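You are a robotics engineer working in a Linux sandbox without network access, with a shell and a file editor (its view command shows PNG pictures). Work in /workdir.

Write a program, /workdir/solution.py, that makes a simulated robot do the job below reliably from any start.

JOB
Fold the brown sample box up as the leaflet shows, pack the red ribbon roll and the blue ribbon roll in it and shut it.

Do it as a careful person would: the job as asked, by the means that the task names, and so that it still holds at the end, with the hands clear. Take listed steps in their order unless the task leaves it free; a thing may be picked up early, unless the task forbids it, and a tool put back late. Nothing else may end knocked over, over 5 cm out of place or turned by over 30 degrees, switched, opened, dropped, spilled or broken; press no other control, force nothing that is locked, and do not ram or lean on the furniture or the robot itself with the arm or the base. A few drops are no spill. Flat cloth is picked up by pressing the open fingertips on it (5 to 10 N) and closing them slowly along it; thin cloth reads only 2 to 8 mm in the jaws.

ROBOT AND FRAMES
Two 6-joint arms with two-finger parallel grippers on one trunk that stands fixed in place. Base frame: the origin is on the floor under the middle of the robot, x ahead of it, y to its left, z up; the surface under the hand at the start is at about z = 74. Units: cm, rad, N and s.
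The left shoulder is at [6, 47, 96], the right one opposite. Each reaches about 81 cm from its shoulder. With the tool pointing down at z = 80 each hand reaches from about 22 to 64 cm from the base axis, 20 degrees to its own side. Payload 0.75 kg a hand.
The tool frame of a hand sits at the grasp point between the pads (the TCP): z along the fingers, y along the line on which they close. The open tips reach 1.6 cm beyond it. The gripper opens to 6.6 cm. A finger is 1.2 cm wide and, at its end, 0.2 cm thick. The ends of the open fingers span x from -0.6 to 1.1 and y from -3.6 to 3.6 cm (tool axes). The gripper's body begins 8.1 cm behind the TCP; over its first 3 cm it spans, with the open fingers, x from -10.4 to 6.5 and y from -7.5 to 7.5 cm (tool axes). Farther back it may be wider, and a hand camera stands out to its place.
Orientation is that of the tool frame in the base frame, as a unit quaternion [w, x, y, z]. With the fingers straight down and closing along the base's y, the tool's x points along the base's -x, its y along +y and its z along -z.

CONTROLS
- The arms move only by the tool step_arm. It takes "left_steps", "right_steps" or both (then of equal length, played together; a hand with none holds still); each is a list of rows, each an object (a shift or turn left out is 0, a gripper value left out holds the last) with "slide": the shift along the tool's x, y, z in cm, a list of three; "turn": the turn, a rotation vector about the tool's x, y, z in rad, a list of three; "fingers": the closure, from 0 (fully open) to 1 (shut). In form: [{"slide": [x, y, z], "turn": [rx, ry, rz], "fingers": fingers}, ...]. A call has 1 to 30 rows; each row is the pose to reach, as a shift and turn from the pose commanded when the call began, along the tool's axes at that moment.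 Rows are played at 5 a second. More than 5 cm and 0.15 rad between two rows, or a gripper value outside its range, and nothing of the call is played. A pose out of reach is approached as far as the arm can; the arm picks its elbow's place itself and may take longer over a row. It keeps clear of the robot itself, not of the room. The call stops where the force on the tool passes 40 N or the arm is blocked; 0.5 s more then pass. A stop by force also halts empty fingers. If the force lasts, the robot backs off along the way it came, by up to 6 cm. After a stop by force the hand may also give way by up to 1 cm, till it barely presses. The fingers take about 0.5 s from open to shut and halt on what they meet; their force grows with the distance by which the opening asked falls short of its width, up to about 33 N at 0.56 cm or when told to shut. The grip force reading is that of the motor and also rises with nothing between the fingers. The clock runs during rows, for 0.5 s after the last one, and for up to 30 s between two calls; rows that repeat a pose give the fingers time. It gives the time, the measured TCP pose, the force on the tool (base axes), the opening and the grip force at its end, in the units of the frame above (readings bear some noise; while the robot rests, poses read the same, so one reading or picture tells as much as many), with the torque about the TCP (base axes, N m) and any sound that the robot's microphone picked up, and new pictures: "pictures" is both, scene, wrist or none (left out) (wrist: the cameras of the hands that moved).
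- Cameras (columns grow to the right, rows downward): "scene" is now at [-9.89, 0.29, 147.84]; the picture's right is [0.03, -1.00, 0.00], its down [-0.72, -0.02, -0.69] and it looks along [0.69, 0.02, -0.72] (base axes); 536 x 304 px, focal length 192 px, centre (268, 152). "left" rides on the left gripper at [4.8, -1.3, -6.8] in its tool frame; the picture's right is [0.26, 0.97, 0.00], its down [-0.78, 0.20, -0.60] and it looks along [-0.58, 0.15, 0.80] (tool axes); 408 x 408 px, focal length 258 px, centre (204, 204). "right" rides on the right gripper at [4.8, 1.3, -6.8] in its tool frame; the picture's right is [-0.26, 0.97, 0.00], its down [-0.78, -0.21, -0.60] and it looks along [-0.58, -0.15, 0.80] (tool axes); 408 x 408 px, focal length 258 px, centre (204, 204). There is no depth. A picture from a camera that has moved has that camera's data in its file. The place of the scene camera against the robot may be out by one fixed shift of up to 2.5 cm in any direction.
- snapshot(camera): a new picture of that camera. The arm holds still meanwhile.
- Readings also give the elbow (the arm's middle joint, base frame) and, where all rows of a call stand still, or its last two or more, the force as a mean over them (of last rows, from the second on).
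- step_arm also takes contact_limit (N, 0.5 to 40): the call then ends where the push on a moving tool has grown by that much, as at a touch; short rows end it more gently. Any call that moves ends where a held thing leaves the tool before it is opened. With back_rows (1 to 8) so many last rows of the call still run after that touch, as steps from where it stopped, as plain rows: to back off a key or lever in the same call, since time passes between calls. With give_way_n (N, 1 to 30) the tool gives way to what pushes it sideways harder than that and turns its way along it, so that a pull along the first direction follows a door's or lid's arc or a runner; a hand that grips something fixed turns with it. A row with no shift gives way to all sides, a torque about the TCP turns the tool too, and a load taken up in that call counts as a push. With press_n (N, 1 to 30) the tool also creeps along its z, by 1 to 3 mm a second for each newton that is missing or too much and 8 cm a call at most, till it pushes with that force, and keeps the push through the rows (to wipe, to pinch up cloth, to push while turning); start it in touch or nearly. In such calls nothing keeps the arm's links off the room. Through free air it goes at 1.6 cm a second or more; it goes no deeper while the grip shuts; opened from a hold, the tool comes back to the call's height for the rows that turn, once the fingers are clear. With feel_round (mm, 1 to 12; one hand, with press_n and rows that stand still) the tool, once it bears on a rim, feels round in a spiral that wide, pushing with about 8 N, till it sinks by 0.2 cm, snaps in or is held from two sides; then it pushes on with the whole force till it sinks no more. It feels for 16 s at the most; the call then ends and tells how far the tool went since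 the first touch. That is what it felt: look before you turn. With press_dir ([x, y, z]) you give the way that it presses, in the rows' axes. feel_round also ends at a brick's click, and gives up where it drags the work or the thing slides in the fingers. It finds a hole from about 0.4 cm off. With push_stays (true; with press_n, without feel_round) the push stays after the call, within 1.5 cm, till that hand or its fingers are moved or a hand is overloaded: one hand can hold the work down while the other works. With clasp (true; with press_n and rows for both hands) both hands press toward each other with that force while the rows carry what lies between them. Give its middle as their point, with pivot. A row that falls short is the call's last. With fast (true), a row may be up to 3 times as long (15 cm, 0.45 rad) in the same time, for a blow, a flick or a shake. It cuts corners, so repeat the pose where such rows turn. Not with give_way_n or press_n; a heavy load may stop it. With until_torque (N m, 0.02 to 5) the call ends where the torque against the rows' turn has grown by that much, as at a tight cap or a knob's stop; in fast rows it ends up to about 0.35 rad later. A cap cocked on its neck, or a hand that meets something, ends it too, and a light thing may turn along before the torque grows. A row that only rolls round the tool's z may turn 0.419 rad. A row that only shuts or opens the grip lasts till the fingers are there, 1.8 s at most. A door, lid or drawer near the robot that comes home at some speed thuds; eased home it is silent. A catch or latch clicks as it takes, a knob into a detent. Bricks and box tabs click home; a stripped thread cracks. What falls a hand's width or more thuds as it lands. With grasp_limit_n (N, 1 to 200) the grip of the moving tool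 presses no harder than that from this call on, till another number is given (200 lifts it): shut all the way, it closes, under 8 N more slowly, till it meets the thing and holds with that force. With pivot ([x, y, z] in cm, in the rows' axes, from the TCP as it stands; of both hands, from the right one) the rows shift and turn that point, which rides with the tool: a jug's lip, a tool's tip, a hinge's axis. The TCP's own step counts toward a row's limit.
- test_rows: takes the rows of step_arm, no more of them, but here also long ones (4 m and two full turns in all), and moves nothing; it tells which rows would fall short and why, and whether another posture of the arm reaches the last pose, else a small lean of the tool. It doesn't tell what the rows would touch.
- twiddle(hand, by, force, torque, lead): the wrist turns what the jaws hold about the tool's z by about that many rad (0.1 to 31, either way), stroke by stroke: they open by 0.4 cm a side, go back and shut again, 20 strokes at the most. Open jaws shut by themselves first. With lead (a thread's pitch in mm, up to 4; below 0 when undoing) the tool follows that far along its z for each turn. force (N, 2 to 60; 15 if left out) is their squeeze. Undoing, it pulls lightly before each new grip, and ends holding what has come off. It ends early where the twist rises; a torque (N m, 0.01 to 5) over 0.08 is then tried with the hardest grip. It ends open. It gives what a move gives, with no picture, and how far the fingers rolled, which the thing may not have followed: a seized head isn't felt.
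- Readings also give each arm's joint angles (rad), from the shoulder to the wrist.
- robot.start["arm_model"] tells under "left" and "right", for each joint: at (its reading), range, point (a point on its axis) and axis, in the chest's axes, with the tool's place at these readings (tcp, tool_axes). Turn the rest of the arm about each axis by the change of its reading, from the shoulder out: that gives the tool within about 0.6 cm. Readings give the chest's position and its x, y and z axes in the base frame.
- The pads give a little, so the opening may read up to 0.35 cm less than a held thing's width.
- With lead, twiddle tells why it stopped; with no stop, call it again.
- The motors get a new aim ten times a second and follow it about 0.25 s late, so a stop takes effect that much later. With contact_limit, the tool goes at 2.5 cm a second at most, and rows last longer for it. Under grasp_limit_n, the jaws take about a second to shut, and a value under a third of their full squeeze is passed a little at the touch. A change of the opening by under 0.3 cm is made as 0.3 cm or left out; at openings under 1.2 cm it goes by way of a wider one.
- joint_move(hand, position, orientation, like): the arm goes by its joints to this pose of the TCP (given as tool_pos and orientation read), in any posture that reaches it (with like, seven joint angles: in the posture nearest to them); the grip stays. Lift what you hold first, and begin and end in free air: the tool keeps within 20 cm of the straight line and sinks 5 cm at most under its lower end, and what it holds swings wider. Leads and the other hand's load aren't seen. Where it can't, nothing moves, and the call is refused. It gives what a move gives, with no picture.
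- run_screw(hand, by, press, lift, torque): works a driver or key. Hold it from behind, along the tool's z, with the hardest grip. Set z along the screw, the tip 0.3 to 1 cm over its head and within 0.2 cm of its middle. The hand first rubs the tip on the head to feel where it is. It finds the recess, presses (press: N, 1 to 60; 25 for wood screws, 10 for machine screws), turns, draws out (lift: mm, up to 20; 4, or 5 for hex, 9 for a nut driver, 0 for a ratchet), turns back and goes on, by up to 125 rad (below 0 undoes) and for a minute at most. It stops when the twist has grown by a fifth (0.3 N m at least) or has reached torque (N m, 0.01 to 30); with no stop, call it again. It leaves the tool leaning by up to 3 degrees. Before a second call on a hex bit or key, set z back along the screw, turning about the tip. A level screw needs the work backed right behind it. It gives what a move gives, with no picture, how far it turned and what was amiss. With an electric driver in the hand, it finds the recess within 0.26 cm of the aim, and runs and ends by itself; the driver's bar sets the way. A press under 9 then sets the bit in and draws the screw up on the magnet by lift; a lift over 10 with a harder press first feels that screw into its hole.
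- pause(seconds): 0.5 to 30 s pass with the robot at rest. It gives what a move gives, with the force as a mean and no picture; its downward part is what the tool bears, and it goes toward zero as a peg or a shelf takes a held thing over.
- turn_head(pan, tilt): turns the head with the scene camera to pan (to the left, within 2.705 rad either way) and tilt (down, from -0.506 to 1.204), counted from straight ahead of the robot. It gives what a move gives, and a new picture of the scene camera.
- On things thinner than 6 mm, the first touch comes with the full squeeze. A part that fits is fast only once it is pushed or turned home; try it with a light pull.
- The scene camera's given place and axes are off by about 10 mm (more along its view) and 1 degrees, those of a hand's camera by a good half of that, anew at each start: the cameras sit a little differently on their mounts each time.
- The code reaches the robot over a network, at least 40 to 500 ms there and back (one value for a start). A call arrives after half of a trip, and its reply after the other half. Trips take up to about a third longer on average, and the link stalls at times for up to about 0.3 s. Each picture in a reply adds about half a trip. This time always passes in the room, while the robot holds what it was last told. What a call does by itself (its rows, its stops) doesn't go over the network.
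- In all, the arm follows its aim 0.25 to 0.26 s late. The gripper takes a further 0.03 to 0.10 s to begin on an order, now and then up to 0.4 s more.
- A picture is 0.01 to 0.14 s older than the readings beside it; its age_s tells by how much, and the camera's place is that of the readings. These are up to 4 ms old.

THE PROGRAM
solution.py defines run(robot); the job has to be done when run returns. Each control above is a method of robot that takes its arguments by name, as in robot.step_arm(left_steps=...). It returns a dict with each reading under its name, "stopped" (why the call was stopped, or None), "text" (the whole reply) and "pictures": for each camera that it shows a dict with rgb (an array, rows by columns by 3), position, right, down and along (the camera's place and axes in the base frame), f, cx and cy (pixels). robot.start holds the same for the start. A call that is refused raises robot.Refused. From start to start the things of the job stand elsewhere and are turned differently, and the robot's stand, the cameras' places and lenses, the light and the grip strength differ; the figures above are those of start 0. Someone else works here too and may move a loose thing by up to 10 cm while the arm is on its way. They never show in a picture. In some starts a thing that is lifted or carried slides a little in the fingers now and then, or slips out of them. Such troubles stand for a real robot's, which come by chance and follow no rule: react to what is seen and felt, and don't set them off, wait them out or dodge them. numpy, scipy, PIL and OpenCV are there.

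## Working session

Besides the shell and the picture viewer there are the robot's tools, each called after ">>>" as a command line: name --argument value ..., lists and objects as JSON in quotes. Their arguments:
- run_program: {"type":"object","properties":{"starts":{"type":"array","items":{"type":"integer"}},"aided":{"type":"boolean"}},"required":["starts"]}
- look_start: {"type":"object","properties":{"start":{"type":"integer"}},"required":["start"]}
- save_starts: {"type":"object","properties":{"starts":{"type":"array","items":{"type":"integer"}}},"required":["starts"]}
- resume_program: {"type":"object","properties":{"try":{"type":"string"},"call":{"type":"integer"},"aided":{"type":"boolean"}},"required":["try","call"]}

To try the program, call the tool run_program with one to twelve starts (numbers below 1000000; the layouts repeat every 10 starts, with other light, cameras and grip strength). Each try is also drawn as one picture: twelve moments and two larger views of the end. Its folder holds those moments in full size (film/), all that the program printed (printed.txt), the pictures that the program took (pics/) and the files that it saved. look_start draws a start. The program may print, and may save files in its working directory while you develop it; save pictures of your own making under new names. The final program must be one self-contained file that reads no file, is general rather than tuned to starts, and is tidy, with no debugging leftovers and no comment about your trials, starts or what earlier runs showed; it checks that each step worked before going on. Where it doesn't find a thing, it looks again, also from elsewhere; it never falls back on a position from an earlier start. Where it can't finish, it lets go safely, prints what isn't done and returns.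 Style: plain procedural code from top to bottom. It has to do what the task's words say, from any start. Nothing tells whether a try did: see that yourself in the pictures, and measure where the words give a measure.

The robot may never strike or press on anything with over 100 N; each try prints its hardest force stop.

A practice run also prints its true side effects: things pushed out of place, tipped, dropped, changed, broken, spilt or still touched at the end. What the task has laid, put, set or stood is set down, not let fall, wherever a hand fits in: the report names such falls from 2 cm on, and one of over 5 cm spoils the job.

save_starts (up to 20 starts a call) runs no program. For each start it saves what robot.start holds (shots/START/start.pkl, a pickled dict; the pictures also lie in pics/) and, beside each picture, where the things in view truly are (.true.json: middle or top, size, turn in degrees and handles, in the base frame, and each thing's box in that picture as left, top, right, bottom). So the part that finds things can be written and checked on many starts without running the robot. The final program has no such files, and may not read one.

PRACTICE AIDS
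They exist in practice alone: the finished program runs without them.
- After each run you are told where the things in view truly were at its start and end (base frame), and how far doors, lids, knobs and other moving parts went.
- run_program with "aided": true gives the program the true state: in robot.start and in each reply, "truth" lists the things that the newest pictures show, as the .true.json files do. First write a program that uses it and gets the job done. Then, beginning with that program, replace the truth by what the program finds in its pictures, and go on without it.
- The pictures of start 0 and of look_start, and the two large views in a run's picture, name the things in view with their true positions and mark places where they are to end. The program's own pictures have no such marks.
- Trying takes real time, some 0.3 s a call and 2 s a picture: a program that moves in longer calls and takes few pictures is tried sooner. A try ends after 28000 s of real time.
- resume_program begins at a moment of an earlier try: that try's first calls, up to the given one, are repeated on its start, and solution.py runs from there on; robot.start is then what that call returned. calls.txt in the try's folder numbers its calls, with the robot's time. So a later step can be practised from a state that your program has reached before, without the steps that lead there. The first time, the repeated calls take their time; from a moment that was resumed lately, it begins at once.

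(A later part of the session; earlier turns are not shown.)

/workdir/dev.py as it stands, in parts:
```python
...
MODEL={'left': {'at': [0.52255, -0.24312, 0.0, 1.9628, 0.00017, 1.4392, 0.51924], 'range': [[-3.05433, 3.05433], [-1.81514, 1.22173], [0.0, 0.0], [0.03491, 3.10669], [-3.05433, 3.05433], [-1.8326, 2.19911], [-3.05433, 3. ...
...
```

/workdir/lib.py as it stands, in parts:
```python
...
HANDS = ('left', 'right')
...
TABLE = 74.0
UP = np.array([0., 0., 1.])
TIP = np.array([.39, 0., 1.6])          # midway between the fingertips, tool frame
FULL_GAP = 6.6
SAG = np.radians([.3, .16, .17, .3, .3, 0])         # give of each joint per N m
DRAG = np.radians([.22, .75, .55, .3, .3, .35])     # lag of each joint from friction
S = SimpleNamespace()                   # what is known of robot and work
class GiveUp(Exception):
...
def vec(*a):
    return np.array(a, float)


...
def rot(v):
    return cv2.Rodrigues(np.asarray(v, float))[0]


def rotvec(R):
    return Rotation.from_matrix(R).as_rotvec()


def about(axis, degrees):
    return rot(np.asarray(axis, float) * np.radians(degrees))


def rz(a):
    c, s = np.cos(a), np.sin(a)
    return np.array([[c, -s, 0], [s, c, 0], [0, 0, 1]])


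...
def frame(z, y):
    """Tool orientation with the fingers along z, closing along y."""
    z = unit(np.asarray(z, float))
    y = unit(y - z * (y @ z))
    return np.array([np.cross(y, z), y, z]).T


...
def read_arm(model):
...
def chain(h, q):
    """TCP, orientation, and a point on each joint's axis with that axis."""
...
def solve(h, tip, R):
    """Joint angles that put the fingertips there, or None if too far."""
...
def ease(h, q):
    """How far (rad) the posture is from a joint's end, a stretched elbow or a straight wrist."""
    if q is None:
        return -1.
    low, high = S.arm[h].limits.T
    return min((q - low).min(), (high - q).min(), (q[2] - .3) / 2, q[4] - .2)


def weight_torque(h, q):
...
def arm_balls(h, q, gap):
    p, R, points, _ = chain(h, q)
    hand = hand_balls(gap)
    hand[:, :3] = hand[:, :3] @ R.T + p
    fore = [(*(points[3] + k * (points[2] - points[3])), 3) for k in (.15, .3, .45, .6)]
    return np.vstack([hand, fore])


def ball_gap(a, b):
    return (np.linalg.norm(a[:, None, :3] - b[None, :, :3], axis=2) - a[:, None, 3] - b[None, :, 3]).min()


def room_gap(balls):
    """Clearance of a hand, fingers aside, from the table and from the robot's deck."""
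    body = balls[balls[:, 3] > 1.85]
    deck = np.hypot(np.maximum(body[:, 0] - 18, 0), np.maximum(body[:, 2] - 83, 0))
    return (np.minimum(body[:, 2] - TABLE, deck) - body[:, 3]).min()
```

```bash
cd /workdir && ls . runs v shots/1 start0/pics && cat e5.py && cat shots/1/pics/*scene*.true.json | head -c 6000
```

```text
.:
an.py
ba.py
cal.py
dev.py
e1.py
e2.py
e3.py
e4.py
e5.py
e6.py
e7.py
fing.py
lib.py
mk.sh
mont.py
pics
runs
shots
solution.py
start0
t1.py
top.py
tpl.pkl
tru.py
v

runs:
002_start1
003_start1
004_start1
005_start1
006_start1
007_start1
008_start1
009_start1
010_start1
011_start1
012_start1
013_start1
014_start1
015_start1
016_start1
017_start1
018_start1
019_start1
020_start1
021_start1
022_start1
023_start1
024_start1
025_start1

shots/1:
pics
start.pkl

start0/pics:
000_left.json
000_left.png
000_right.json
000_right.png
000_scene.json
000_scene.png

v:
a.png
m.png
m2.png
def trial(h,hp,o,width,beta,pn,sched,name,top=20,extra=.7,da=2):
        o=G.B@A(*o,0); hp=W(*hp,0); ax=np.cross(o,A(0,0,1)); sh=A(6,47 if h=='left' else -47,0)
        al=ax*np.sign(ax@(hp-sh)); z=A(0,0,-1)*np.cos(np.radians(beta))+al*np.sin(np.radians(beta))
        R0=frame(z,o)
        if R0[:,0]@al>0: R0=frame(z,-o)
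        side=-np.sign(R0[:,1]@o); R=rv(-ax*np.radians(6))@R0
        g0=width+extra+.3; mid=hp+o*(width+.3-g0/2)
        def st(t):
            p,R=tip(h); g=G.r[h+'_finger_gap']; pi=p+side*R[:,1]*(g/2); po=p-side*R[:,1]*g/2
            T={t['name'].replace('brown sample box','').strip():t for t in G.r.get('truth',[])}
            a=T.get(name,{}).get('now',0) if G.r.get('pictures') else -1
            print(t,'t%.1f'%np.degrees(np.arcsin(-side*R[2,1])),'g',g,G.r[h+'_grip_force'],'F%.0f M%.2f'%(G.r[h+'_force'][2],A(*G.r[h+'_moment'])@ax),'ang',a)
            return a
        jmt(h,mid+A(0,0,4),R); mv(h,[(mid+A(0,0,1.2),R)],f=1-g0/6.6,dl=1.5)
        press(h,8,hold=8); sync(h); turn(h,ax,.1,0,17,hold=3); turn(h,ax,.1,0,pn,hold=4); m0=A(*G.r[h+'_moment'])@ax
        for i in range(12):
            turn(h,ax,.8,-side*g0/2,pn,hold=1)
            if A(*G.r[h+'_moment'])@ax<m0-.03*pn: break
        st('level')
        turn(h,ax,0,0,pn,hold=5,f=1,grasp_limit_n=6); st('light')
        turn(h,ax,-3.5,side*gap(h)/2,pn,hold=1); st('back')
        turn(h,ax,3.5,side*gap(h)/2,pn,hold=1,pictures='wrist'); st('fwd')
        turn(h,ax,0,0,pn,hold=3,f=1,grasp_limit_n=sched[0],pictures='wrist'); st('pinch')
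        for i in range(19):
            turn(h,ax,da,side*(G.r[h+'_finger_gap']/2+.1),pn,pictures='wrist',grasp_limit_n=sched[min(i,len(sched)-1)]); a=st('')
            if G.r[h+'_finger_gap']<width-1.7 or a>top or (i>1 and a<4): break
        squeeze(h,0,5,side,3); up(h,4); tr('end',h)
def run(robot):
    begin(robot)
    try:
        tr('start')
        trial('right',(-7.6,2),(-1,0),5,10,26,[16,16,18,20],'left side',45,da=4)
    finally: save()
{"time_s": 0.0, "things": [{"name": "brown sample box", "centre": [45.9, 3.9, 74.1], "size": [15.3, 16.3, 0.3], "yaw": -178.0, "tilt": 0, "foot_top_z": [74.0, 74.3], "box": [254, 139, 290, 164]}, {"name": "ribbon roll", "centre": [35.3, 30.0, 74.9], "size": [5.6, 5.6, 1.9], "yaw": -91.0, "tilt": 0, "foot_top_z": [74.0, 75.9], "box": [205, 160, 219, 173]}, {"name": "brown sample box inside", "top": [45.9, 3.8, 74.3], "size": [12.6, 12.6], "yaw": -178.0}, {"name": "ribbon roll", "centre": [47.2, 32.2, 74.9], "size": [5.6, 5.6, 1.9], "yaw": -73.0, "tilt": 0, "foot_top_z": [74.0, 75.9], "box": [207, 140, 219, 151]}, {"name": "brown sample box right front ear", "centre": [35.4, 14.3, 74.1], "handles": [[35.7, 16.5, 74.1]], "moves": "turns", "axis": [1.0, 0.04, 0.0], "pivot": [35.4, 11.3, 74.1], "now": -0.0, "shut_open": [90.0, 0.0], "box": [240, 165, 254, 173]}, {"name": "brown sample box inner wall", "centre": [45.3, 20.1, 74.1], "handles": [[45.2, 21.7, 74.1]], "moves": "turns", "axis": [1.0, 0.04, 0.0], "pivot": [45.4, 17.7, 74.1], "now": 0.0, "shut_open": [90.0, 0.0], "box": [231, 139, 244, 164]}, {"name": "brown sample box wall top", "centre": [45.4, 17.3, 74.1], "moves": "turns", "axis": [1.0, 0.04, 0.0], "pivot": [45.4, 17.0, 74.1], "now": -0.0, "shut_open": [90.0, 0.0], "box": [241, 139, 246, 164]}, {"name": "brown sample box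 front wall", "centre": [45.5, 14.6, 74.1], "moves": "turns", "axis": [1.0, 0.04, 0.0], "pivot": [45.6, 12.1, 74.1], "now": -0.0, "shut_open": [90.0, 0.0], "box": [243, 138, 256, 165]}, {"name": "brown sample box lid flap", "centre": [47.2, -26.4, 74.1], "handles": [[47.3, -27.7, 74.1]], "moves": "turns", "axis": [-1.0, -0.04, 0.0], "pivot": [47.1, -24.4, 74.1], "now": 0.0, "shut_open": [90.0, 0.0], "box": [330, 140, 344, 163]}, {"name": "brown sample box right side", "centre": [35.8, 3.5, 74.1], "moves": "turns", "axis": [-0.04, 1.0, 0.0], "pivot": [38.3, 3.6, 74.1], "now": -0.0, "shut_open": [90.0, 0.0], "box": [254, 164, 291, 174]}, {"name": "brown sample box left front ear", "centre": [55.6, 15.1, 74.1], "handles": [[54.5, 17.3, 74.1]], "moves": "turns", "axis": [1.0, 0.04, 0.0], "pivot": [55.8, 12.2, 74.1], "now": -0.0, "shut_open": [90.0, 0.0], "box": [244, 132, 257, 139]}, {"name": "loom cam", "centre": [45.8, -99.5, 74.6], "size": [7.0, 4.6, 1.2], "yaw": 25.0, "tilt": 0, "foot_top_z": [74.0, 75.2], "box": [496, 151, 517, 165]}]}
```

View /workdir/start0/pics/000_scene.png

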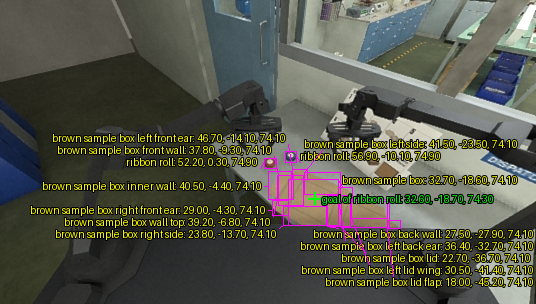

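```bash
cd /workdir && cat an.py ba.py cal.py fing.py top.py e7.py; ls pics runs/025_start1 runs/025_start1/*
```

```text
exec(open('/workdir/dev.py').read())
import glob,json,sys
from mont import mont
def run_dir(n=None):
    ds=sorted(glob.glob('/workdir/runs/*'))
    return ds[-1] if n is None else [d for d in ds if d.split('/')[-1].startswith('%03d'%n)][0]
def load(n=None): return pickle.load(open(run_dir(n)+'/log.pkl','rb'))
def pics(L):
    out=[];last=None
    for i,(n,k,c,r) in enumerate(L):
        if 't' in r: last=r
        for cam,p in r.get('pictures',{}).items(): out.append((i,cam,p,last,r.get('truth')))
    return out
def camRT(p): return np.array([p['right'],p['down'],p['along']]).T,np.array(p['position'])
def proj(p,X,R=None,T=None):
    if R is None: R,T=camRT(p)
    c=(X-T)@R
    return np.stack([p['cx']+p['f']*c[...,0]/c[...,2],p['cy']+p['f']*c[...,1]/c[...,2]],-1)
def rect(p,c,yaw,R=None,T=None,s=15,xr=(-15,15),yr=(-21,35),z=74.28):
    y,x=np.meshgrid(np.arange(yr[0],yr[1],1/s),np.arange(xr[0],xr[1],1/s))
    X=np.stack([x,y,0*x],-1)@Rz(yaw).T+A(c[0],c[1],z)
    uv=proj(p,X,R,T).astype(np.float32)
    return cv2.remap(p['rgb'][...,::-1],uv[...,0]-.5,uv[...,1]-.5,cv2.INTER_CUBIC)
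exec(open('/workdir/an.py').read())
from scipy.optimize import least_squares
from scipy.ndimage import map_coordinates
par0=dict(sx=12.6,ex=12.4,ec=11.5,ecx=11.4,ey=13.5,ein=7.9,fx=7.7,ix0=7.3,ix1=7.0,iy=18.4,ty=18.7,t0=2.5,t1=5.9,s0=2.4,s1=6.0,sy0=7.15,sy1=7.65,wx=11.3,w0=18.2,w1=26.3,w2=27.7,fl0=6.8,fl1=5.6,fy=32.3,
 a1=13.8,a2=14.6,a3=15.9,fey=13.5,fex=12.4,fec=11.5,fecx=11.4)
def segs(q):
    # directed so that card lies on the left for x>0
    g=type('o',(),q)
    pl=[[(0,-g.iy),(g.t0,-g.iy)],[(g.t0+.2,-g.ty),(g.t1-.2,-g.ty)],[(g.t1+.1,-g.iy),(g.ix1,-g.iy),(g.ix0,-13.9)],
        [(8.1,-g.fey),(g.fecx,-g.fey),(g.fex,-g.fec),(g.fex,-8.1)],[(g.sx,-7.6),(g.sx,7.6)],[(g.ex,8.1),(g.ex,g.ec),(g.ecx,g.ey),(8.8,g.ey)],
        [(8.2,g.a1),(9.,g.a2),(10,g.a3),(g.wx,g.w0),(g.wx,g.w1),(7.3,g.w2)],[(g.fl0,28.3),(g.fl1,g.fy),(0,g.fy)],
        [(g.s0,-g.sy0),(g.s1,-g.sy0),(g.s1,-g.sy1),(g.s0,-g.sy1),(g.s0,-g.sy0)]]
    out=[]
    for l in pl:
        for a,b in zip(l,l[1:]):
            out.append((a,b)); out.append(((-b[0],b[1]),(-a[0],a[1])))
    return np.array(out,float)
S0=segs(par0); idx=[];tt=[]
for i,(a,b) in enumerate(S0):
    L=np.linalg.norm(b-a); n=max(1,int(L/.4))
    for k in range(n): idx.append(i); tt.append((k+.5)/n)
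idx=np.array(idx);tt=np.array(tt)[:,None]
TOP=.27
def pts(q):
    Sg=segs(q); a,b=Sg[idx,0],Sg[idx,1]; d=b-a; d/=np.linalg.norm(d,axis=1)[:,None]
    return np.c_[a+(b-a)*tt,np.full(len(a),TOP)],np.c_[d,0*d[:,0]]
def measure(p,R,T,X,D,rng):
    im=p['rgb'].astype(float); br=im.sum(2); ch=(im[...,0]-im[...,2])/(br+30)
    nout=np.c_[D[:,1],-D[:,0],0*D[:,0]]
    X=X.copy(); face=((T-X)*nout).sum(1)>0; X[face,2]=0
    u=proj(p,X,R,T); u2=proj(p,X+nout*.05,R,T); t=proj(p,X+D*.05,R,T)-u; t/=np.linalg.norm(t,axis=1)[:,None]
    n=np.c_[t[:,1],-t[:,0]]; n*=np.sign(((u2-u)*n).sum(1))[:,None]
    s=np.arange(-rng-2,rng+2.1,.5); uv=u[:,None]+n[:,None]*s[None,:,None]-.5
    c=map_coordinates(ch,[uv[...,1],uv[...,0]],order=1,cval=np.nan); b=map_coordinates(br,[uv[...,1],uv[...,0]],order=1,cval=np.nan)
    th=.085
    cr=(c[:,:-1]>th)&(c[:,1:]<=th); cr[:,:4]=0;cr[:,-4:]=0
    cr[:,:-4]&=(b[:,5:]>220)
    dist=np.where(cr,np.abs(s[:-1]),99); k=dist.argmin(1); r=np.arange(len(k)); ok=(dist[r,k]<99)&(((X-T)@R)[:,2]>3)
    off=s[k]+.5*(c[r,k]-th)/(c[r,k]-c[r,k+1]+1e-9)
    return ok,u+n*off[:,None],n,face
def fitpose(p,R,T,q,prior=1.):
    X,D=pts(q); R0,T0=R,T
    for rng in (30,20,12,8,5,3,3):
        ok,m,n,face=measure(p,R,T,X,D,rng); Xo=X.copy(); Xo[face,2]=0
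        if ok.sum()<10: return None
        def res(z): 
            Rr=rv(z[:3])@R0; e=((proj(p,Xo[ok],Rr,T0+z[3:])-m[ok])*n[ok]).sum(1)
            return np.r_[e,z[:3]/.04*prior,z[3:]/.7*prior]
        o=least_squares(res,np.r_[lg(R@R0.T),T-T0].round(9),loss='soft_l1' if rng>8 else 'cauchy',f_scale=max(.5,rng/8)); R,T=rv(o.x[:3])@R0,T0+o.x[3:]
    cov=np.linalg.inv(o.jac.T@o.jac)
    return R,T,ok,m,n,face,np.median(np.abs(o.fun[:-6])),np.sqrt(np.diag(cov))
if __name__=='__main__':
    P=[p for p in pics(load(5)) if p[0]>0]
    B=Rz(-178);c=A(45.9,3.9,74)
    q=dict(par0); names=list(q)
    cams={k:(B.T@camRT(P[k][2])[0],B.T@(camRT(P[k][2])[1]-c)) for k in range(len(P))}
    for it in range(3):
        F={}
        for k in cams:
            o=fitpose(P[k][2],*cams[k],q,.5)
            if o and o[2].sum()>45: F[k]=o
        ks=list(F)
        def res(z):
            qq=dict(zip(names,z[:len(names)])); X,D=pts(qq); out=[(z[:len(names)]-[par0[n] for n in names])*2,[(qq['sx']-12.6)*300]]
            for j,k in enumerate(ks):
                R,T,ok,m,n,face=F[k][:6]; d=z[len(names)+6*j:][:6]; Xo=X.copy(); Xo[face,2]=0
                out.append(((proj(P[k][2],Xo[ok],rv(d[:3])@R,T+d[3:])-m[ok])*n[ok]).sum(1)); out.append(d*np.r_[10,10,10,1,1,1])
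            return np.concatenate(out)
        o=least_squares(res,np.r_[[q[n] for n in names],np.zeros(6*len(ks))],loss='cauchy',f_scale=.5,max_nfev=25,x_scale="jac"); q=dict(zip(names,o.x))
    print({n:round(float(v),2) for n,v in q.items()})
    pickle.dump(q,open('tpl.pkl','wb'))
    for k in F:
        R,T=F[k][:2]; R=B@R; T=B@T+c; R0,T0=camRT(P[k][2]); p0,Rt=A(*P[k][3][P[k][1]+'_tool_pos']),q2R(P[k][3][P[k][1]+'_orientation'])
        dR=R@R0.T
        print(k,P[k][1],F[k][2].sum(),round(F[k][6],2),'rot',np.degrees(lg(dR)),'tool',np.degrees(Rt.T@lg(dR)),'dTCP',T+dR@(p0-T0)-p0,'sd',F[k][7][3:].max().round(2))
exec(open('/workdir/ba.py').read().split("if __name__")[0])
L=load(5); P=[p for p in pics(L) if p[0]>0]; q=pickle.load(open('tpl.pkl','rb'))
B=Rz(-178);c=A(45.9,3.9,74)
F=[fitpose(p[2],B.T@camRT(p[2])[0],B.T@(camRT(p[2])[1]-c),q,.5) for p in P]
X,D=pts(q)
for h in ('left','right'):
    m=L[0][3]['arm_model'][h]; ks=[k for k in range(20) if P[k][1]==h]
    dat=[]
    for k in ks:
        r=P[k][3]; qq=joints(r,h); p,R,_,_=fk(m,qq); p0,R0=A(*r[h+'_tool_pos']),q2R(r[h+'_orientation']); Rc,Tc=camRT(P[k][2])
        cm=L[P[k][0]][2][h]; qc,e=ik(m,qq,*cm)
        print(k,'fkerr',p-p0,np.degrees(lg(R@R0.T)),'cam',R0.T@(Tc-p0),'q',qq,'g',grav(m,qq),'q-qc',np.degrees(qq-qc))
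        dat.append((qq,grav(m,qq),R.T@Rc,R.T@(Tc-p),qq-qc))
    for mode in range(4):
        def res(z):
            out=[]
            for k,(qq,g,Rc,Tc,dq) in zip(ks,dat):
                p,R,_,_=fk(m,qq+z[:6]+(mode>0)*z[12:18]*g+(mode>1)*z[18:24]*np.tanh(g/.1)+(mode>2)*z[24:30]*np.tanh(dq/.002)); Rr=B.T@R@rv(z[6:9])@Rc; Tt=B.T@(p+R@(Tc+z[9:12])-c)
                _,_,ok,mm,n,face=F[k][:6]; Xo=X.copy(); Xo[face,2]=0
                out.append(((proj(P[k][2],Xo[ok],Rr,Tt)-mm[ok])*n[ok]).sum(1))
            return np.concatenate(out+[z[:9]/.01,z[9:12]/.2,z[12:]/.005])
        o=least_squares(res,np.zeros(30),loss='soft_l1',f_scale=.5,x_scale='jac'); z=o.x
        print(h,mode,'med',np.median(np.abs(o.fun)).round(2),'p90',np.percentile(np.abs(o.fun),90).round(2),'off',np.degrees(z[:6]),'cam',np.degrees(z[6:9]),z[9:12],np.degrees(z[12:]))
exec(open('/workdir/an.py').read())
from scipy.optimize import least_squares
from scipy.ndimage import map_coordinates
def nominal(h):
    s=1 if h=='left' else -1
    R=np.array([[.26*s,.97,0],[-.78,.2*s,-.6],[-.58,.15*s,.8]]).T; U,_,V=np.linalg.svd(R); return U@V,A(4.8,-1.3*s,-6.8)
# model: xa(+x corner), xb, ya (outer offset of upper line), up dir(dx,dy), low dir(dx,dy), tip dz
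def fpts(m,gap):
    X=[];D=[]
    for s in(-1,1):
        a=A(m[0],s*(gap/2+m[2]),1.6); a0=A(m[0],s*gap/2,1.6); b=A(m[1],s*gap/2,1.6+m[7]); u=A(m[3],s*m[4],-1); l=A(m[5],s*m[6],-1)
        for t in np.linspace(.2,2.4,10): X.append(a+u*t); D.append(u*s)
        for t in np.linspace(.25,.75,5): X.append(a0+(b-a0)*t); D.append(-(b-a0)*s)
        for t in np.linspace(.2,4,12): X.append(b+l*t); D.append(-l*s)
    return np.array(X),np.array(D)
def meas(p,R,T,X,D,rng):
    im=p['rgb'].astype(float).sum(2)
    u=proj(p,X,R,T); t=proj(p,X+D*.02,R,T)-u; t/=np.linalg.norm(t,axis=1)[:,None]; n=np.c_[t[:,1],-t[:,0]]
    s=np.arange(-rng-3,rng+3.1,.5); uv=u[:,None]+n[:,None]*s[None,:,None]-.5
    b=map_coordinates(im,[uv[...,1],uv[...,0]],order=1,cval=np.nan)
    g=np.nan_to_num((b[:,6:]-b[:,:-6])*(b[:,:-6]<200),nan=0); g=g*(1-.3*np.abs(s[3:-3])/rng)
    k=g.argmax(1); r=np.arange(len(k)); w=np.clip(np.nan_to_num(np.diff(b,axis=1))[r[:,None],k[:,None]+np.arange(6)],0,None)+1e-6
    off=(w*(s[k[:,None]+np.arange(6)]+.25)).sum(1)/w.sum(1)
    return g[r,k]>100,u+n*off[:,None],n
def fitm(p,h,m,gap,z0=None,rngs=(40,25,15,8,4,3)):
    R0,T0=nominal(h); X,D=fpts(m,gap); z=np.zeros(6) if z0 is None else z0
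    for rng in rngs:
        ok,mm,n=meas(p,rv(z[:3])@R0,T0+z[3:],X,D,rng)
        f=lambda z:np.r_[((proj(p,X[ok],rv(z[:3])@R0,T0+z[3:])-mm[ok])*n[ok]).sum(1),z[:3]/.02*.3,z[3:]/.5*.3]
        o=least_squares(f,z.round(8),loss='cauchy',f_scale=max(.5,rng/5),x_scale='jac'); z=o.x
    return z,ok,mm,n,np.median(np.abs(o.fun[:-6]))
if __name__=='__main__':
    m=A(.55,-.55,.1,.35,.3,-.1,.03,0)
    data=[]
    P=[p for p in pics(load(7)) if p[0]>0]
    for k in (0,1,2,6,7,8): data.append((P[k][2],P[k][1],[6.6,4.95,3.3][k%6],k//6))
    gi=2
    for s in range(2,20):
        st=pickle.load(open(f'shots/{s}/start.pkl','rb'))
        for h in('left','right'): data.append((st['pictures'][h],h,6.6,gi)); gi+=1
    for it in range(4):
        F=[fitm(p,h,m,g) for p,h,g,_ in data]
        use=[i for i in range(len(F)) if F[i][1].sum()>40 and F[i][4]<max(.4,3/(1+3*it))]
        Z=np.zeros((gi,6))
        for i in use[::-1]: Z[data[i][3]]=F[i][0]
        def res(v):
            mm_=v[:8]; Z=v[8:].reshape(-1,6); out=[(Z/A(.015,.015,.015,.4,.4,.4)*.2).ravel()]
            for i in use:
                p,h,g,j=data[i]; R0,T0=nominal(h); X,_=fpts(mm_,g); _,ok,mm,n,_=F[i]
                out.append(((proj(p,X[ok],rv(Z[j,:3])@R0,T0+Z[j,3:])-mm[ok])*n[ok]).sum(1))
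            return np.concatenate(out)
        o=least_squares(res,np.r_[m,Z.ravel()],loss='soft_l1',f_scale=.4,x_scale='jac',max_nfev=12); m=o.x[:8]; Z=o.x[8:].reshape(-1,6)
        print(len(use),m.round(3).tolist(),np.median(np.abs(o.fun)))
    for i in use[:16]: j=data[i][3]; print(i,data[i][1],F[i][1].sum(),round(F[i][4],2),np.degrees(Z[j,:3]),Z[j,3:],'single',np.degrees(F[i][0][:3]),F[i][0][3:])
    print(Z[[data[i][3] for i in use]].std(0))
exec(open('an.py').read())
ims=[]
for s in range(10):
    acc=None
    for ss in (s,s+10):
        st=pickle.load(open(f'shots/{ss}/start.pkl','rb')); p=st['pictures']['scene']
        x,y=np.meshgrid(np.arange(95,0,-.3),np.arange(60,-60,-.3),indexing='ij')
        uv=proj(p,np.stack([x,y,0*x+74],-1)).astype(np.float32)
        im=cv2.remap(p['rgb'][...,::-1],uv[...,0]-.5,uv[...,1]-.5,cv2.INTER_CUBIC)
        acc=im if acc is None else np.maximum(acc,im) if 0 else np.where((acc.sum(2,dtype=int)<170)[...,None],im,acc)
    im=acc.copy(); f=lambda x,y:(int((60-y)/.3),int((95-x)/.3))
    for yy in (47,-47): cv2.circle(im,f(6,yy),int(60/.3),(0,255,0),1)
    for xx in (20,40,60): cv2.line(im,f(xx,60),f(xx,-60),(255,0,0),1)
    cv2.line(im,f(0,0),f(95,0),(255,0,0),1); cv2.putText(im,str(s),(5,20),0,.7,(0,255,255),2)
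    ims.append(im)
mont(ims,'v/a.png',4,1)
def ang(name,cam):
    T={SH.get(t['name'].replace('brown sample box','').strip()):t for t in snap(cam).get('truth',[])}
    return T.get(name,{}).get('now')
def run(robot):
    begin(robot)
    try:
        tr('start','left'); G.f={'left':1,'right':1}
        h='left'; R=G.B@Ry(10)@frame((0,.25,-1),(0,-1,0))
        mv(h,[(W(13,-4,6),R)])
        for x,z,n in ((5,3.4,0),(5,3.4,1),(5,3.4,4),(3.8,3.2,0),(3.8,3.2,2)):
            tr('',h)
            mv(h,[(W(12.5,-4,3.),R),(W(8,-4,3.5),R),(W(x,-4,z),R)],dl=1); a=ang('RS',h)
            for i in range(n): call('pause',seconds=15)
            b=ang('RS',h)
            mv(h,[(W(x+1.5,-4,7),R)],dl=2); c=ang('RS',h); mv(h,[(W(13,-4,7),R)],dl=3); call('pause',seconds=10); print(n,a,b,c,ang('RS',h))
        tr('end')
    finally: save()
runs/025_start1/calls.txt
runs/025_start1/film.png
runs/025_start1/log.pkl
runs/025_start1/printed.txt
runs/025_start1/solution.py

pics:

runs/025_start1:
calls.txt
film
film.png
log.pkl
pics
printed.txt
solution.py

runs/025_start1/film:
00_302s.png
01_302s.png
02_322s.png
03_342s.png
04_360s.png
05_392s.png
06_392s.png
07_424s.png
08_456s.png
09_493s.png
10_508s.png
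11_508s.png

runs/025_start1/pics:
178_scene.json
178_scene.png
179_left.json
179_left.png
181_left.json
181_left.png
183_left.json
183_left.png
184_left.json
184_left.png
186_left.json
186_left.png
190_left.json
190_left.png
191_left.json
191_left.png
193_left.json
193_left.png
196_left.json
196_left.png
198_left.json
198_left.png
201_left.json
201_left.png
202_left.json
202_left.png
205_left.json
205_left.png
212_left.json
212_left.png
214_left.json
214_left.png
217_left.json
217_left.png
218_left.json
218_left.png
220_left.json
220_left.png
221_left.json
221_left.png
223_left.json
223_left.png
227_left.json
227_left.png
228_left.json
228_left.png
230_left.json
230_left.png
234_left.json
234_left.png
236_left.json
236_left.png
239_left.json
239_left.png
240_scene.json
240_scene.png
```

```bash
cd /workdir && python top.py && python -c "
import cv2;print(cv2.imread('v/a.png').shape)"
```

```text
(951, 1600, 3)
```

View /workdir/v/a.png

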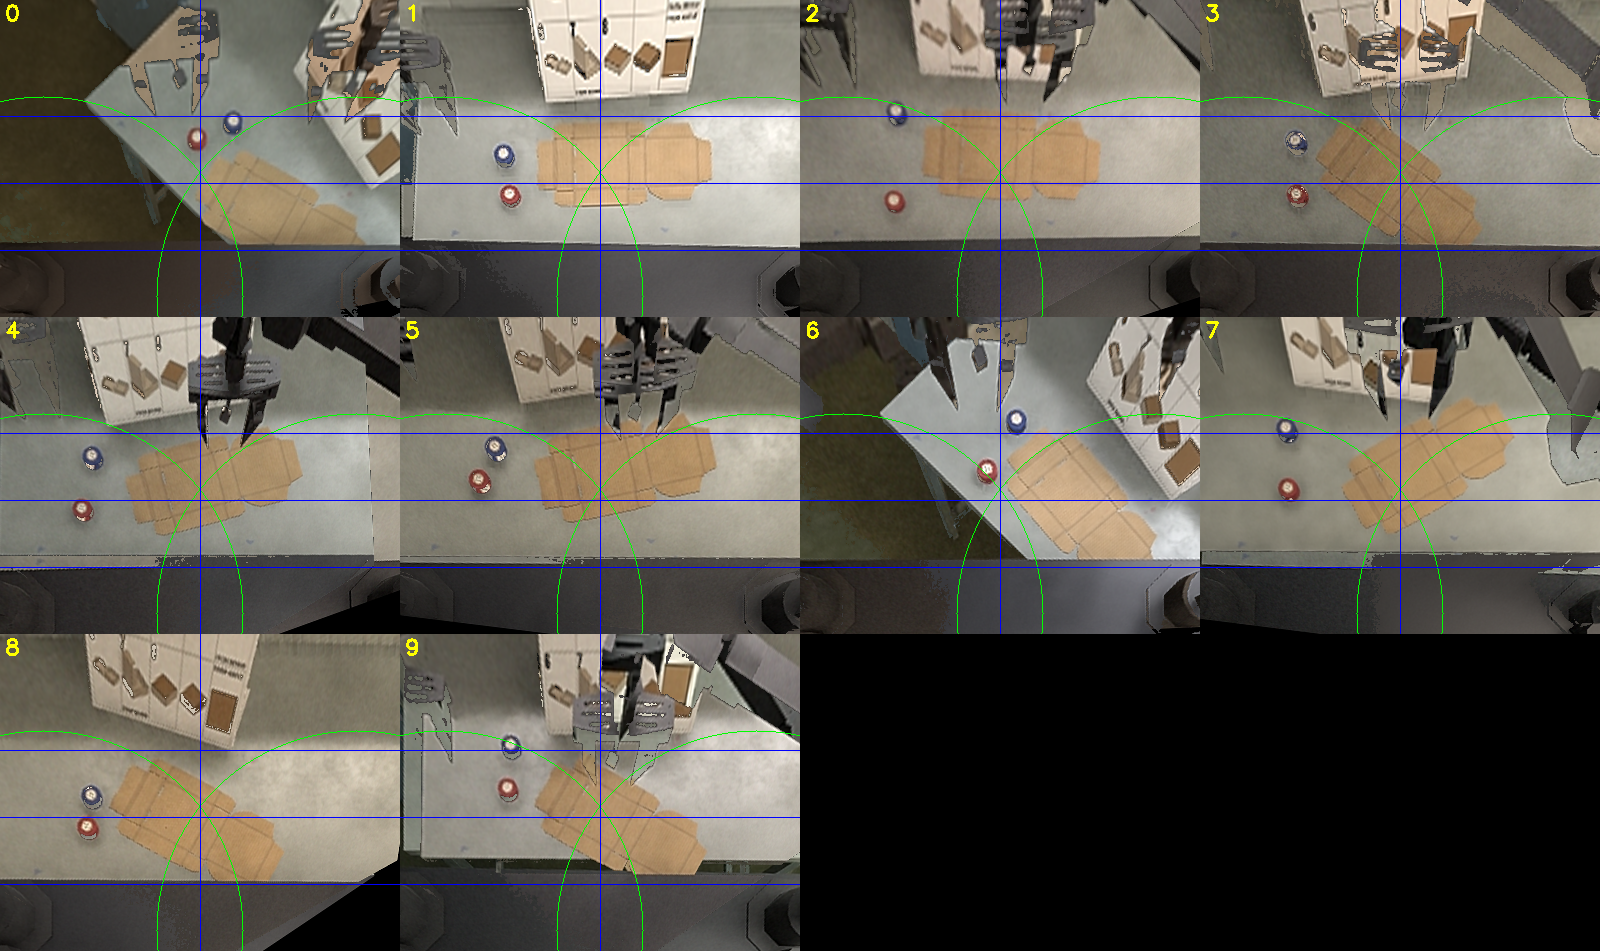

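```bash
cd /workdir && cat > motion.py <<'EOF'


# ---------------------------------------------------------------- moving

def call(name, **arguments):
    reply = getattr(S.robot, name)(**arguments)
    if 't' in reply:
        S.now = reply
    return reply


def joints(h):
    return np.delete(S.now[h + '_joint angles'], 2)


def tips(h):
    """Where the fingertips are, and how the hand is turned."""
    p, R = chain(h, joints(h) + S.arm[h].offset)[:2]
    return p + R @ TIP, R


def gap(h):
    return S.now[h + '_finger_gap']


def push(h):
    return S.now[h + '_force'][2]


def take_stock(h):
    """Start afresh from the measured pose."""
    arm = S.arm[h]
    arm.q, arm.lag, arm.pose = joints(h), np.zeros(6), tips(h)
    arm.sent = chain(h, arm.q)[:2]


def command(h, tip, R):
    """The pose to ask for so that the soft arm gets its fingertips there."""
    arm = S.arm[h]
    q = solve(h, tip, R)
    if q is None:
        raise GiveUp('a place is out of reach of the %s arm' % h)
    q = q - arm.offset
    arm.lag = np.clip(arm.lag + (q - arm.q) / .002, -1, 1)
    arm.q, arm.pose = q, (tip, R)
    return chain(h, q - SAG * weight_torque(h, q) + DRAG * arm.lag)[:2]


def goto(h, tip, R):
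    """A move by the joints through free air."""
    arm = S.arm[h]
    arm.sent = p, turned = command(h, tip, R)
    reply = call('joint_move', hand=h, position=p.tolist(), like=np.insert(arm.q, 2, 0).tolist(),
                 orientation=np.roll(Rotation.from_matrix(turned).as_quat(), 1).tolist())
    if reply['stopped']:
        take_stock(h)


def between(start, way, step, degrees):
    poses, (p0, R0) = [], start
    for p, R in way:
        turn = rotvec(R0.T @ R)
        n = int(max(np.linalg.norm(p - p0) / step, np.degrees(np.linalg.norm(turn)) / degrees) + .999) or 1
        poses += [(p0 + (p - p0) * k / n, R0 @ rot(turn * k / n)) for k in range(1, n + 1)]
        p0, R0 = p, R
    return poses


def play(h, poses, gaps, hold, press=0, **options):
    """Send commanded poses as rows; False if the robot stopped them."""
    arm = S.arm[h]
    gaps = np.broadcast_to(arm.gap if gaps is None else gaps, len(poses))
    rows = list(zip(poses, gaps))
    rows += rows[-1:] * hold
    for first in range(0, len(rows), 30):
        (p0, R0), part = arm.sent, rows[first:first + 30]
        steps = [{'slide': (R0.T @ (p - p0)).tolist(), 'turn': rotvec(R0.T @ R).tolist(),
                  'fingers': float(np.clip(1 - g / FULL_GAP, 0, 1))} for (p, R), g in part]
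        if press:
            options.update(press_n=float(press), press_dir=(tips(h)[1].T @ -UP).tolist())
        arm.sent, arm.gap = part[-1]
        if call('step_arm', **{h + '_steps': steps}, **options)['stopped']:
            take_stock(h)
            return False
    return True


def follow(h, way, step=3., degrees=6., gaps=None, hold=0, **options):
    """Take the fingertips through these poses."""
    poses = [command(h, *pose) for pose in between(S.arm[h].pose, way, step, degrees)]
    return play(h, poses, gaps, hold, **options)


def nudge(h, way=None, press=0, gaps=None, hold=0, **options):
    """Rows counted from the last aim, for work in touch; with press the force sets the height."""
    arm = S.arm[h]
    (tip0, R0), (p0, sent) = arm.pose, arm.sent
    way = way or [arm.pose]
    poses = [(p0 + sent @ R0.T @ (tip - tip0 - (R - R0) @ TIP), sent @ R0.T @ R) for tip, R in way]
    arm.pose = way[-1]
    return play(h, poses, gaps, hold, press, **options)


def swung(pose, point, axis, degrees):
    turn = about(axis, degrees)
    return point + turn @ (pose[0] - point), turn @ pose[1]


def swing(h, point, axis, degrees, step):
    n = int(abs(degrees) / step + .999) or 1
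    return [swung(S.arm[h].pose, point, axis, degrees * k / n) for k in range(1, n + 1)]


def lift(h, rise, gaps=None):
    tip, R = S.arm[h].pose
    nudge(h, between((tip, R), [(tip + rise * UP, R)], 1.5, 6), gaps=gaps)
    goto(h, *tips(h))
EOF
cat > box.py <<'EOF'


# ---------------------------------------------------------------- the box

def mirrored(half):
    return half + [(-x, y) for x, y in half[::-1]]


def make_panels():
    """The blank: x across, y towards the lid. Each panel has a parent, a point on its crease,
    the way it sticks out from there, and an outline."""
    panels = {
        'floor': (None, (0, 0), (0, 0), mirrored([(7.6, -8.15), (7.6, 8.15)])),
        'front wall': ('floor', (0, -8.15), (0, -1), mirrored([(7.7, -13.1), (7.7, -8.15)])),
        'wall top': ('front wall', (0, -13.1), (0, -1), mirrored([(7.45, -13.75), (7.45, -13.1)])),
        'inner wall': ('wall top', (0, -13.75), (0, -1), mirrored([(7.1, -18.5), (7.39, -13.75)])),
        'back wall': ('floor', (0, 8.15), (0, 1), mirrored([(7.7, 8.15), (7.7, 13.05)])),
        'lid': ('back wall', (0, 13.05), (0, 1), mirrored([(7.3, 13.05), (7.3, 28.3)])),
        'lid flap': ('lid', (0, 28.3), (0, 1), mirrored([(6.82, 28.3), (5.55, 32.69)]))}
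    for name, s in (('right', 1), ('left', -1)):
        side = name + ' side'
        for key, parent, crease, out, outline in (
                (side, 'floor', (7.6, 0), (1, 0), [(7.6, -7.85), (12.6, -7.85), (12.6, 7.85), (7.6, 7.85)]),
                (name + ' front ear', side, (10.15, -7.85), (0, -1),
                 [(7.9, -13.83), (11.41, -13.83), (12.4, -11.83), (12.4, -7.85), (7.9, -7.85)]),
                (name + ' back ear', side, (10.15, 7.85), (0, 1),
                 [(7.9, 7.85), (12.4, 7.85), (12.4, 11.58), (11.41, 13.58), (7.9, 13.58)]),
                (name + ' lid wing', 'lid', (7.3, 22.3), (1, 0),
                 [(7.3, 13.6), (8.2, 14.1), (9, 14.68), (10, 15.9), (11.32, 18.31), (11.32, 26.3), (7.3, 27.9)])):
            panels[key] = (parent, (s * crease[0], crease[1]), (s * out[0], out[1]),
                           [(s * x, y) for x, y in outline][::s])
    for name, (parent, crease, out, outline) in panels.items():
        crease, out = vec(*crease, CARD / 2), vec(*out, 0)
        outline = np.array([(x, y, CARD / 2) for x, y in outline])
        panels[name] = SimpleNamespace(parent=parent, crease=crease, out=out, axis=np.cross(out, UP),
                                       outline=outline, width=((outline - crease) @ out).max())
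    return panels


CARD = .3
PANELS = make_panels()


def panel_frames(place, angles):
    """Turn and shift that take each panel from the flat blank to where it is."""
    frames = {'floor': (rz(place[2]), vec(place[0], place[1], TABLE))}
    for name, panel in PANELS.items():
        if panel.parent:
            R, p = frames[panel.parent]
            fold = about(panel.axis, angles[name])
            frames[name] = R @ fold, p + R @ (panel.crease - fold @ panel.crease)
    return frames


def at(x, y, z=0.):
    """A point given in the box's own axes."""
    return rz(S.place[2]) @ vec(x, y, z) + vec(S.place[0], S.place[1], TABLE)


def way(x, y, z=0.):
    return rz(S.place[2]) @ vec(x, y, z)


def crease_of(name):
    """Middle of a panel's crease, its outward way when unfolded, and its axis."""
    panel = PANELS[name]
    R, p = panel_frames(S.place, S.angles)[panel.parent]
    return p + R @ panel.crease, R @ panel.out, R @ panel.axis


def work_balls(without=()):
    """Raised card edges and loose rolls, as balls."""
    points = []
    for name, (R, p) in panel_frames(S.place, S.angles).items():
        if name not in without:
            corners = PANELS[name].outline @ R.T + p
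            for a, b in zip(corners, np.roll(corners, 1, 0)):
                points += list(np.linspace(a, b, int(np.linalg.norm(b - a) / 2) + 2))
    balls = [(*p, .2) for p in points if p[2] > TABLE + .8]
    return np.array(balls + [(*p, TABLE, 3.2) for p in S.rolls.values()] + [(0, 0, 0, 0)])


def comfort(h, poses, opening, obstacles, other=None):
    """The least margin (cm, or tenths of a rad) along these poses."""
    least = 9.
    for pose in poses:
        q = solve(h, *pose)
        least = min(least, 10 * ease(h, q))
        if least < 0:
            return least
        balls = arm_balls(h, q, opening)
        least = min(least, room_gap(balls), ball_gap(balls[balls[:, 3] > 1.85], obstacles))
        if other is not None:
            least = min(least, ball_gap(balls, other) - 1)
    return least
EOF
sed -i 's/limits=np.delete(model\[.range.\], 2, 0), offset=np.zeros(6))/limits=np.delete(model["range"], 2, 0), offset=np.zeros(6), gap=FULL_GAP)/; s/model\["range"\]/model['"'"'range'"'"']/' lib.py
python - <<'EOF'
import re
s=open('/workdir/dev.py').read()
m=re.search(r'^MODEL=.*$',s,re.M).group(0)
open('/workdir/hook.py','w').write('''

# ================================================================ dev hook
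import pickle
np.set_printoptions(precision=2, suppress=True, linewidth=170)
'''+m+'''
LOG=[]
SHORT={'left side':'LS','right side':'RS','left front ear':'LFE','right front ear':'RFE','left back ear':'LBE','right back ear':'RBE','front wall':'FW','wall top':'WT','inner wall':'IW','back wall':'BW','lid':'LID','left lid wing':'LW','right lid wing':'RW','lid flap':'FL'}
_call=call
def call(name,**k):
    r=_call(name,**k); LOG.append((name,k,{},r))
    if r.get('stopped'): print('STOP',len(LOG)-1,name,r['stopped'])
    for key in r:
        if 'out of reach' in key: print('REACH',len(LOG)-1,key)
    return r
def truth(*cams):
    return {t['name'].replace('brown sample box','').strip():t for cam in cams or ['scene'] for t in call('snapshot',camera=cam).get('truth',[])}
def tr(tag='',*cams,use=True):
    T=truth(*cams); b=T.get('',{})
    if use:
        if b: S.place=vec(*b['centre'][:2],np.radians(b['yaw']))
        S.angles.update({n:T[n]['now'] for n in SHORT if n in T})
    print(tag,len(LOG)-1,'box',b.get('centre'),b.get('yaw'),b.get('tilt'),' '.join(f"{SHORT[n]}={T[n]['now']:.0f}" for n in SHORT if n in T and abs(T[n]['now'])>.5),'|',*[SHORT[n] for n in SHORT if n not in T and abs(S.angles[n])>.5])
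    return T
def inbox(p): return rz(S.place[2]).T@(p-at(0,0))
def rept(h,tag=''):
    p,R=tips(h); c,Rc=S.arm[h].pose; B=rz(S.place[2])
    print(tag,h[0],'tip',inbox(p),'err',B.T@(p-c),np.degrees(B.T@rotvec(R@Rc.T)).round(1),'F',(B.T@vec(*S.now[h+'_force'])).round(0),'gap',gap(h))
def begin(robot):
    S.robot,S.now=robot,robot.start; LOG.append(('start',{},{},robot.start))
    S.now.setdefault('chest position',[0,0,96])
    S.arm={h:read_arm(robot.start.get('arm_model',MODEL)[h]) for h in HANDS}
    S.arm['left'].offset=np.radians([0.09,0.5,-1.1,-0.65,2.07,0.04]); S.arm['right'].offset=np.radians([1.,-0.64,0.74,-1.52,-1.13,0.02])
    S.angles={n:0. for n in PANELS if n!='floor'}; S.rolls={}
    for h in HANDS:
        take_stock(h); S.arm[h].gap=gap(h)
def run(robot):
    begin(robot)
    try: test()
    finally: pickle.dump(LOG,open('log.pkl','wb'))
''')
EOF
cat > steps.py <<'EOF'


# ---------------------------------------------------------------- raising a panel that lies flat

ANCHOR = .9         # how far inside the crease one fingertip pins the card
PIN = 25            # N


def plan_pinch(name):
    """Hand, orientation and place along the crease for spanning a panel with the jaws."""
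    crease, out, axis = crease_of(name)
    obstacles, choices = work_balls([name]), []
    for h in HANDS:
        for lean in range(-40, 41, 10):
            for along in (-2, 0, 2):
                for flip in (1, -1):
                    R = about(out, lean) @ frame(-UP, flip * out)
                    anchor = crease + along * axis - ANCHOR * out + CARD / 2 * UP
                    poses = [swung((anchor + g / 2 * out, R), anchor, axis, roll)
                             for roll, g in ((-6, 6), (20, 5), (40, 4), (40, 1.5))]
                    score = min(comfort(h, poses, 4, obstacles), 2) - abs(lean) / 40 - abs(along) / 20
                    choices.append((score, h, R, anchor, lean, along, flip))
    best = max(choices, key=lambda c: c[0])
    print('pinch', name, best[0], best[1], best[4:])
    return best[1:4]


def raise_panel(name):
    crease, out, axis = crease_of(name)
    h, R, anchor = plan_pinch(name)
    span = min(FULL_GAP, ANCHOR + PANELS[name].width + .6)
    arm, outer = S.arm[h], np.sign(R[:, 1] @ out)

    def finger(side, opening):
        return arm.pose[0] + side * outer * arm.pose[1][:, 1] * opening / 2

    def tilt():
        return np.degrees(np.arcsin(outer * tips(h)[1][2, 1]))

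    def st(t, pic=True):
        a = truth(h).get(name, {}).get('now') if pic else ''
        print('  ', t, 't%.1f' % tilt(), 'g', gap(h), S.now[h + '_grip_force'], 'F%.0f' % push(h), 'in', inbox(tips(h)[0] - outer * tips(h)[1][:, 1] * gap(h) / 2), 'ang', a)

    tip, R = swung((anchor + span / 2 * out, R), anchor, axis, -6)
    goto(h, tip + 8 * UP, R)
    follow(h, [(tip + 1.2 * UP, R)], 1.5, gaps=span)
    rept(h, 'above')
    for force, rows in ((8, 8), (17, 3), (PIN, 4)):
        nudge(h, press=force, hold=rows)
    first = S.now[h + '_moment'] @ axis
    for _ in range(12):
        nudge(h, swing(h, finger(1, span), axis, .8, 1), PIN, hold=1)
        if S.now[h + '_moment'] @ axis < first - .03 * PIN:
            break
    st('level', False)
    for roll in (9, 40, 40, 40):
        nudge(h, press=PIN, gaps=0, hold=7, grasp_limit_n=15)
        st('pinch')
        held = gap(h)
        nudge(h, swing(h, finger(-1, held), axis, roll, 1 if roll < 20 else 2), PIN)
        st('rolled')
        nudge(h, press=PIN, hold=29)
        st('held')
        done = gap(h) < 2
        now = gap(h)
        pivot, (tip, R) = finger(-1, now), arm.pose
        gaps = np.linspace(now, span, 15)[1:]
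        turns = [about(axis, -roll * k / 14) for k in range(1, 15)]
        nudge(h, [(pivot + outer * (T @ R)[:, 1] * g / 2, T @ R) for T, g in zip(turns, gaps)], 14, gaps)
        st('open')
        if done:
            break
    lift(h, 7)
    rept(h, 'off')
EOF
cat > x1.py <<'EOF'
def test():
    tr('start')
    raise_panel('right side'); tr('RS')
    goto('left',vec(35,30,92),frame(-UP,vec(0,1,0)))
    raise_panel('left side'); tr('LS')
EOF
cat > mk.sh <<'EOF'
#!/bin/sh
cat lib.py motion.py box.py steps.py hook.py $1 > solution.py && python -c "import ast;ast.parse(open('solution.py').read())"
EOF
./mk.sh x1.py; head -8 runs/013_start1/calls.txt | cut -c1-200; grep -n "gap=FULL" lib.py
```

```text
1 2.2 s joint_move
2 3.8 s step_arm
3 5.9 s step_arm
4 10.9 s step_arm
5 12.2 s step_arm
6 13.2 s joint_move
7 13.4 s snapshot
8 15.8 s joint_move
74:        limits=np.delete(model['range'], 2, 0), offset=np.zeros(6), gap=FULL_GAP)
```

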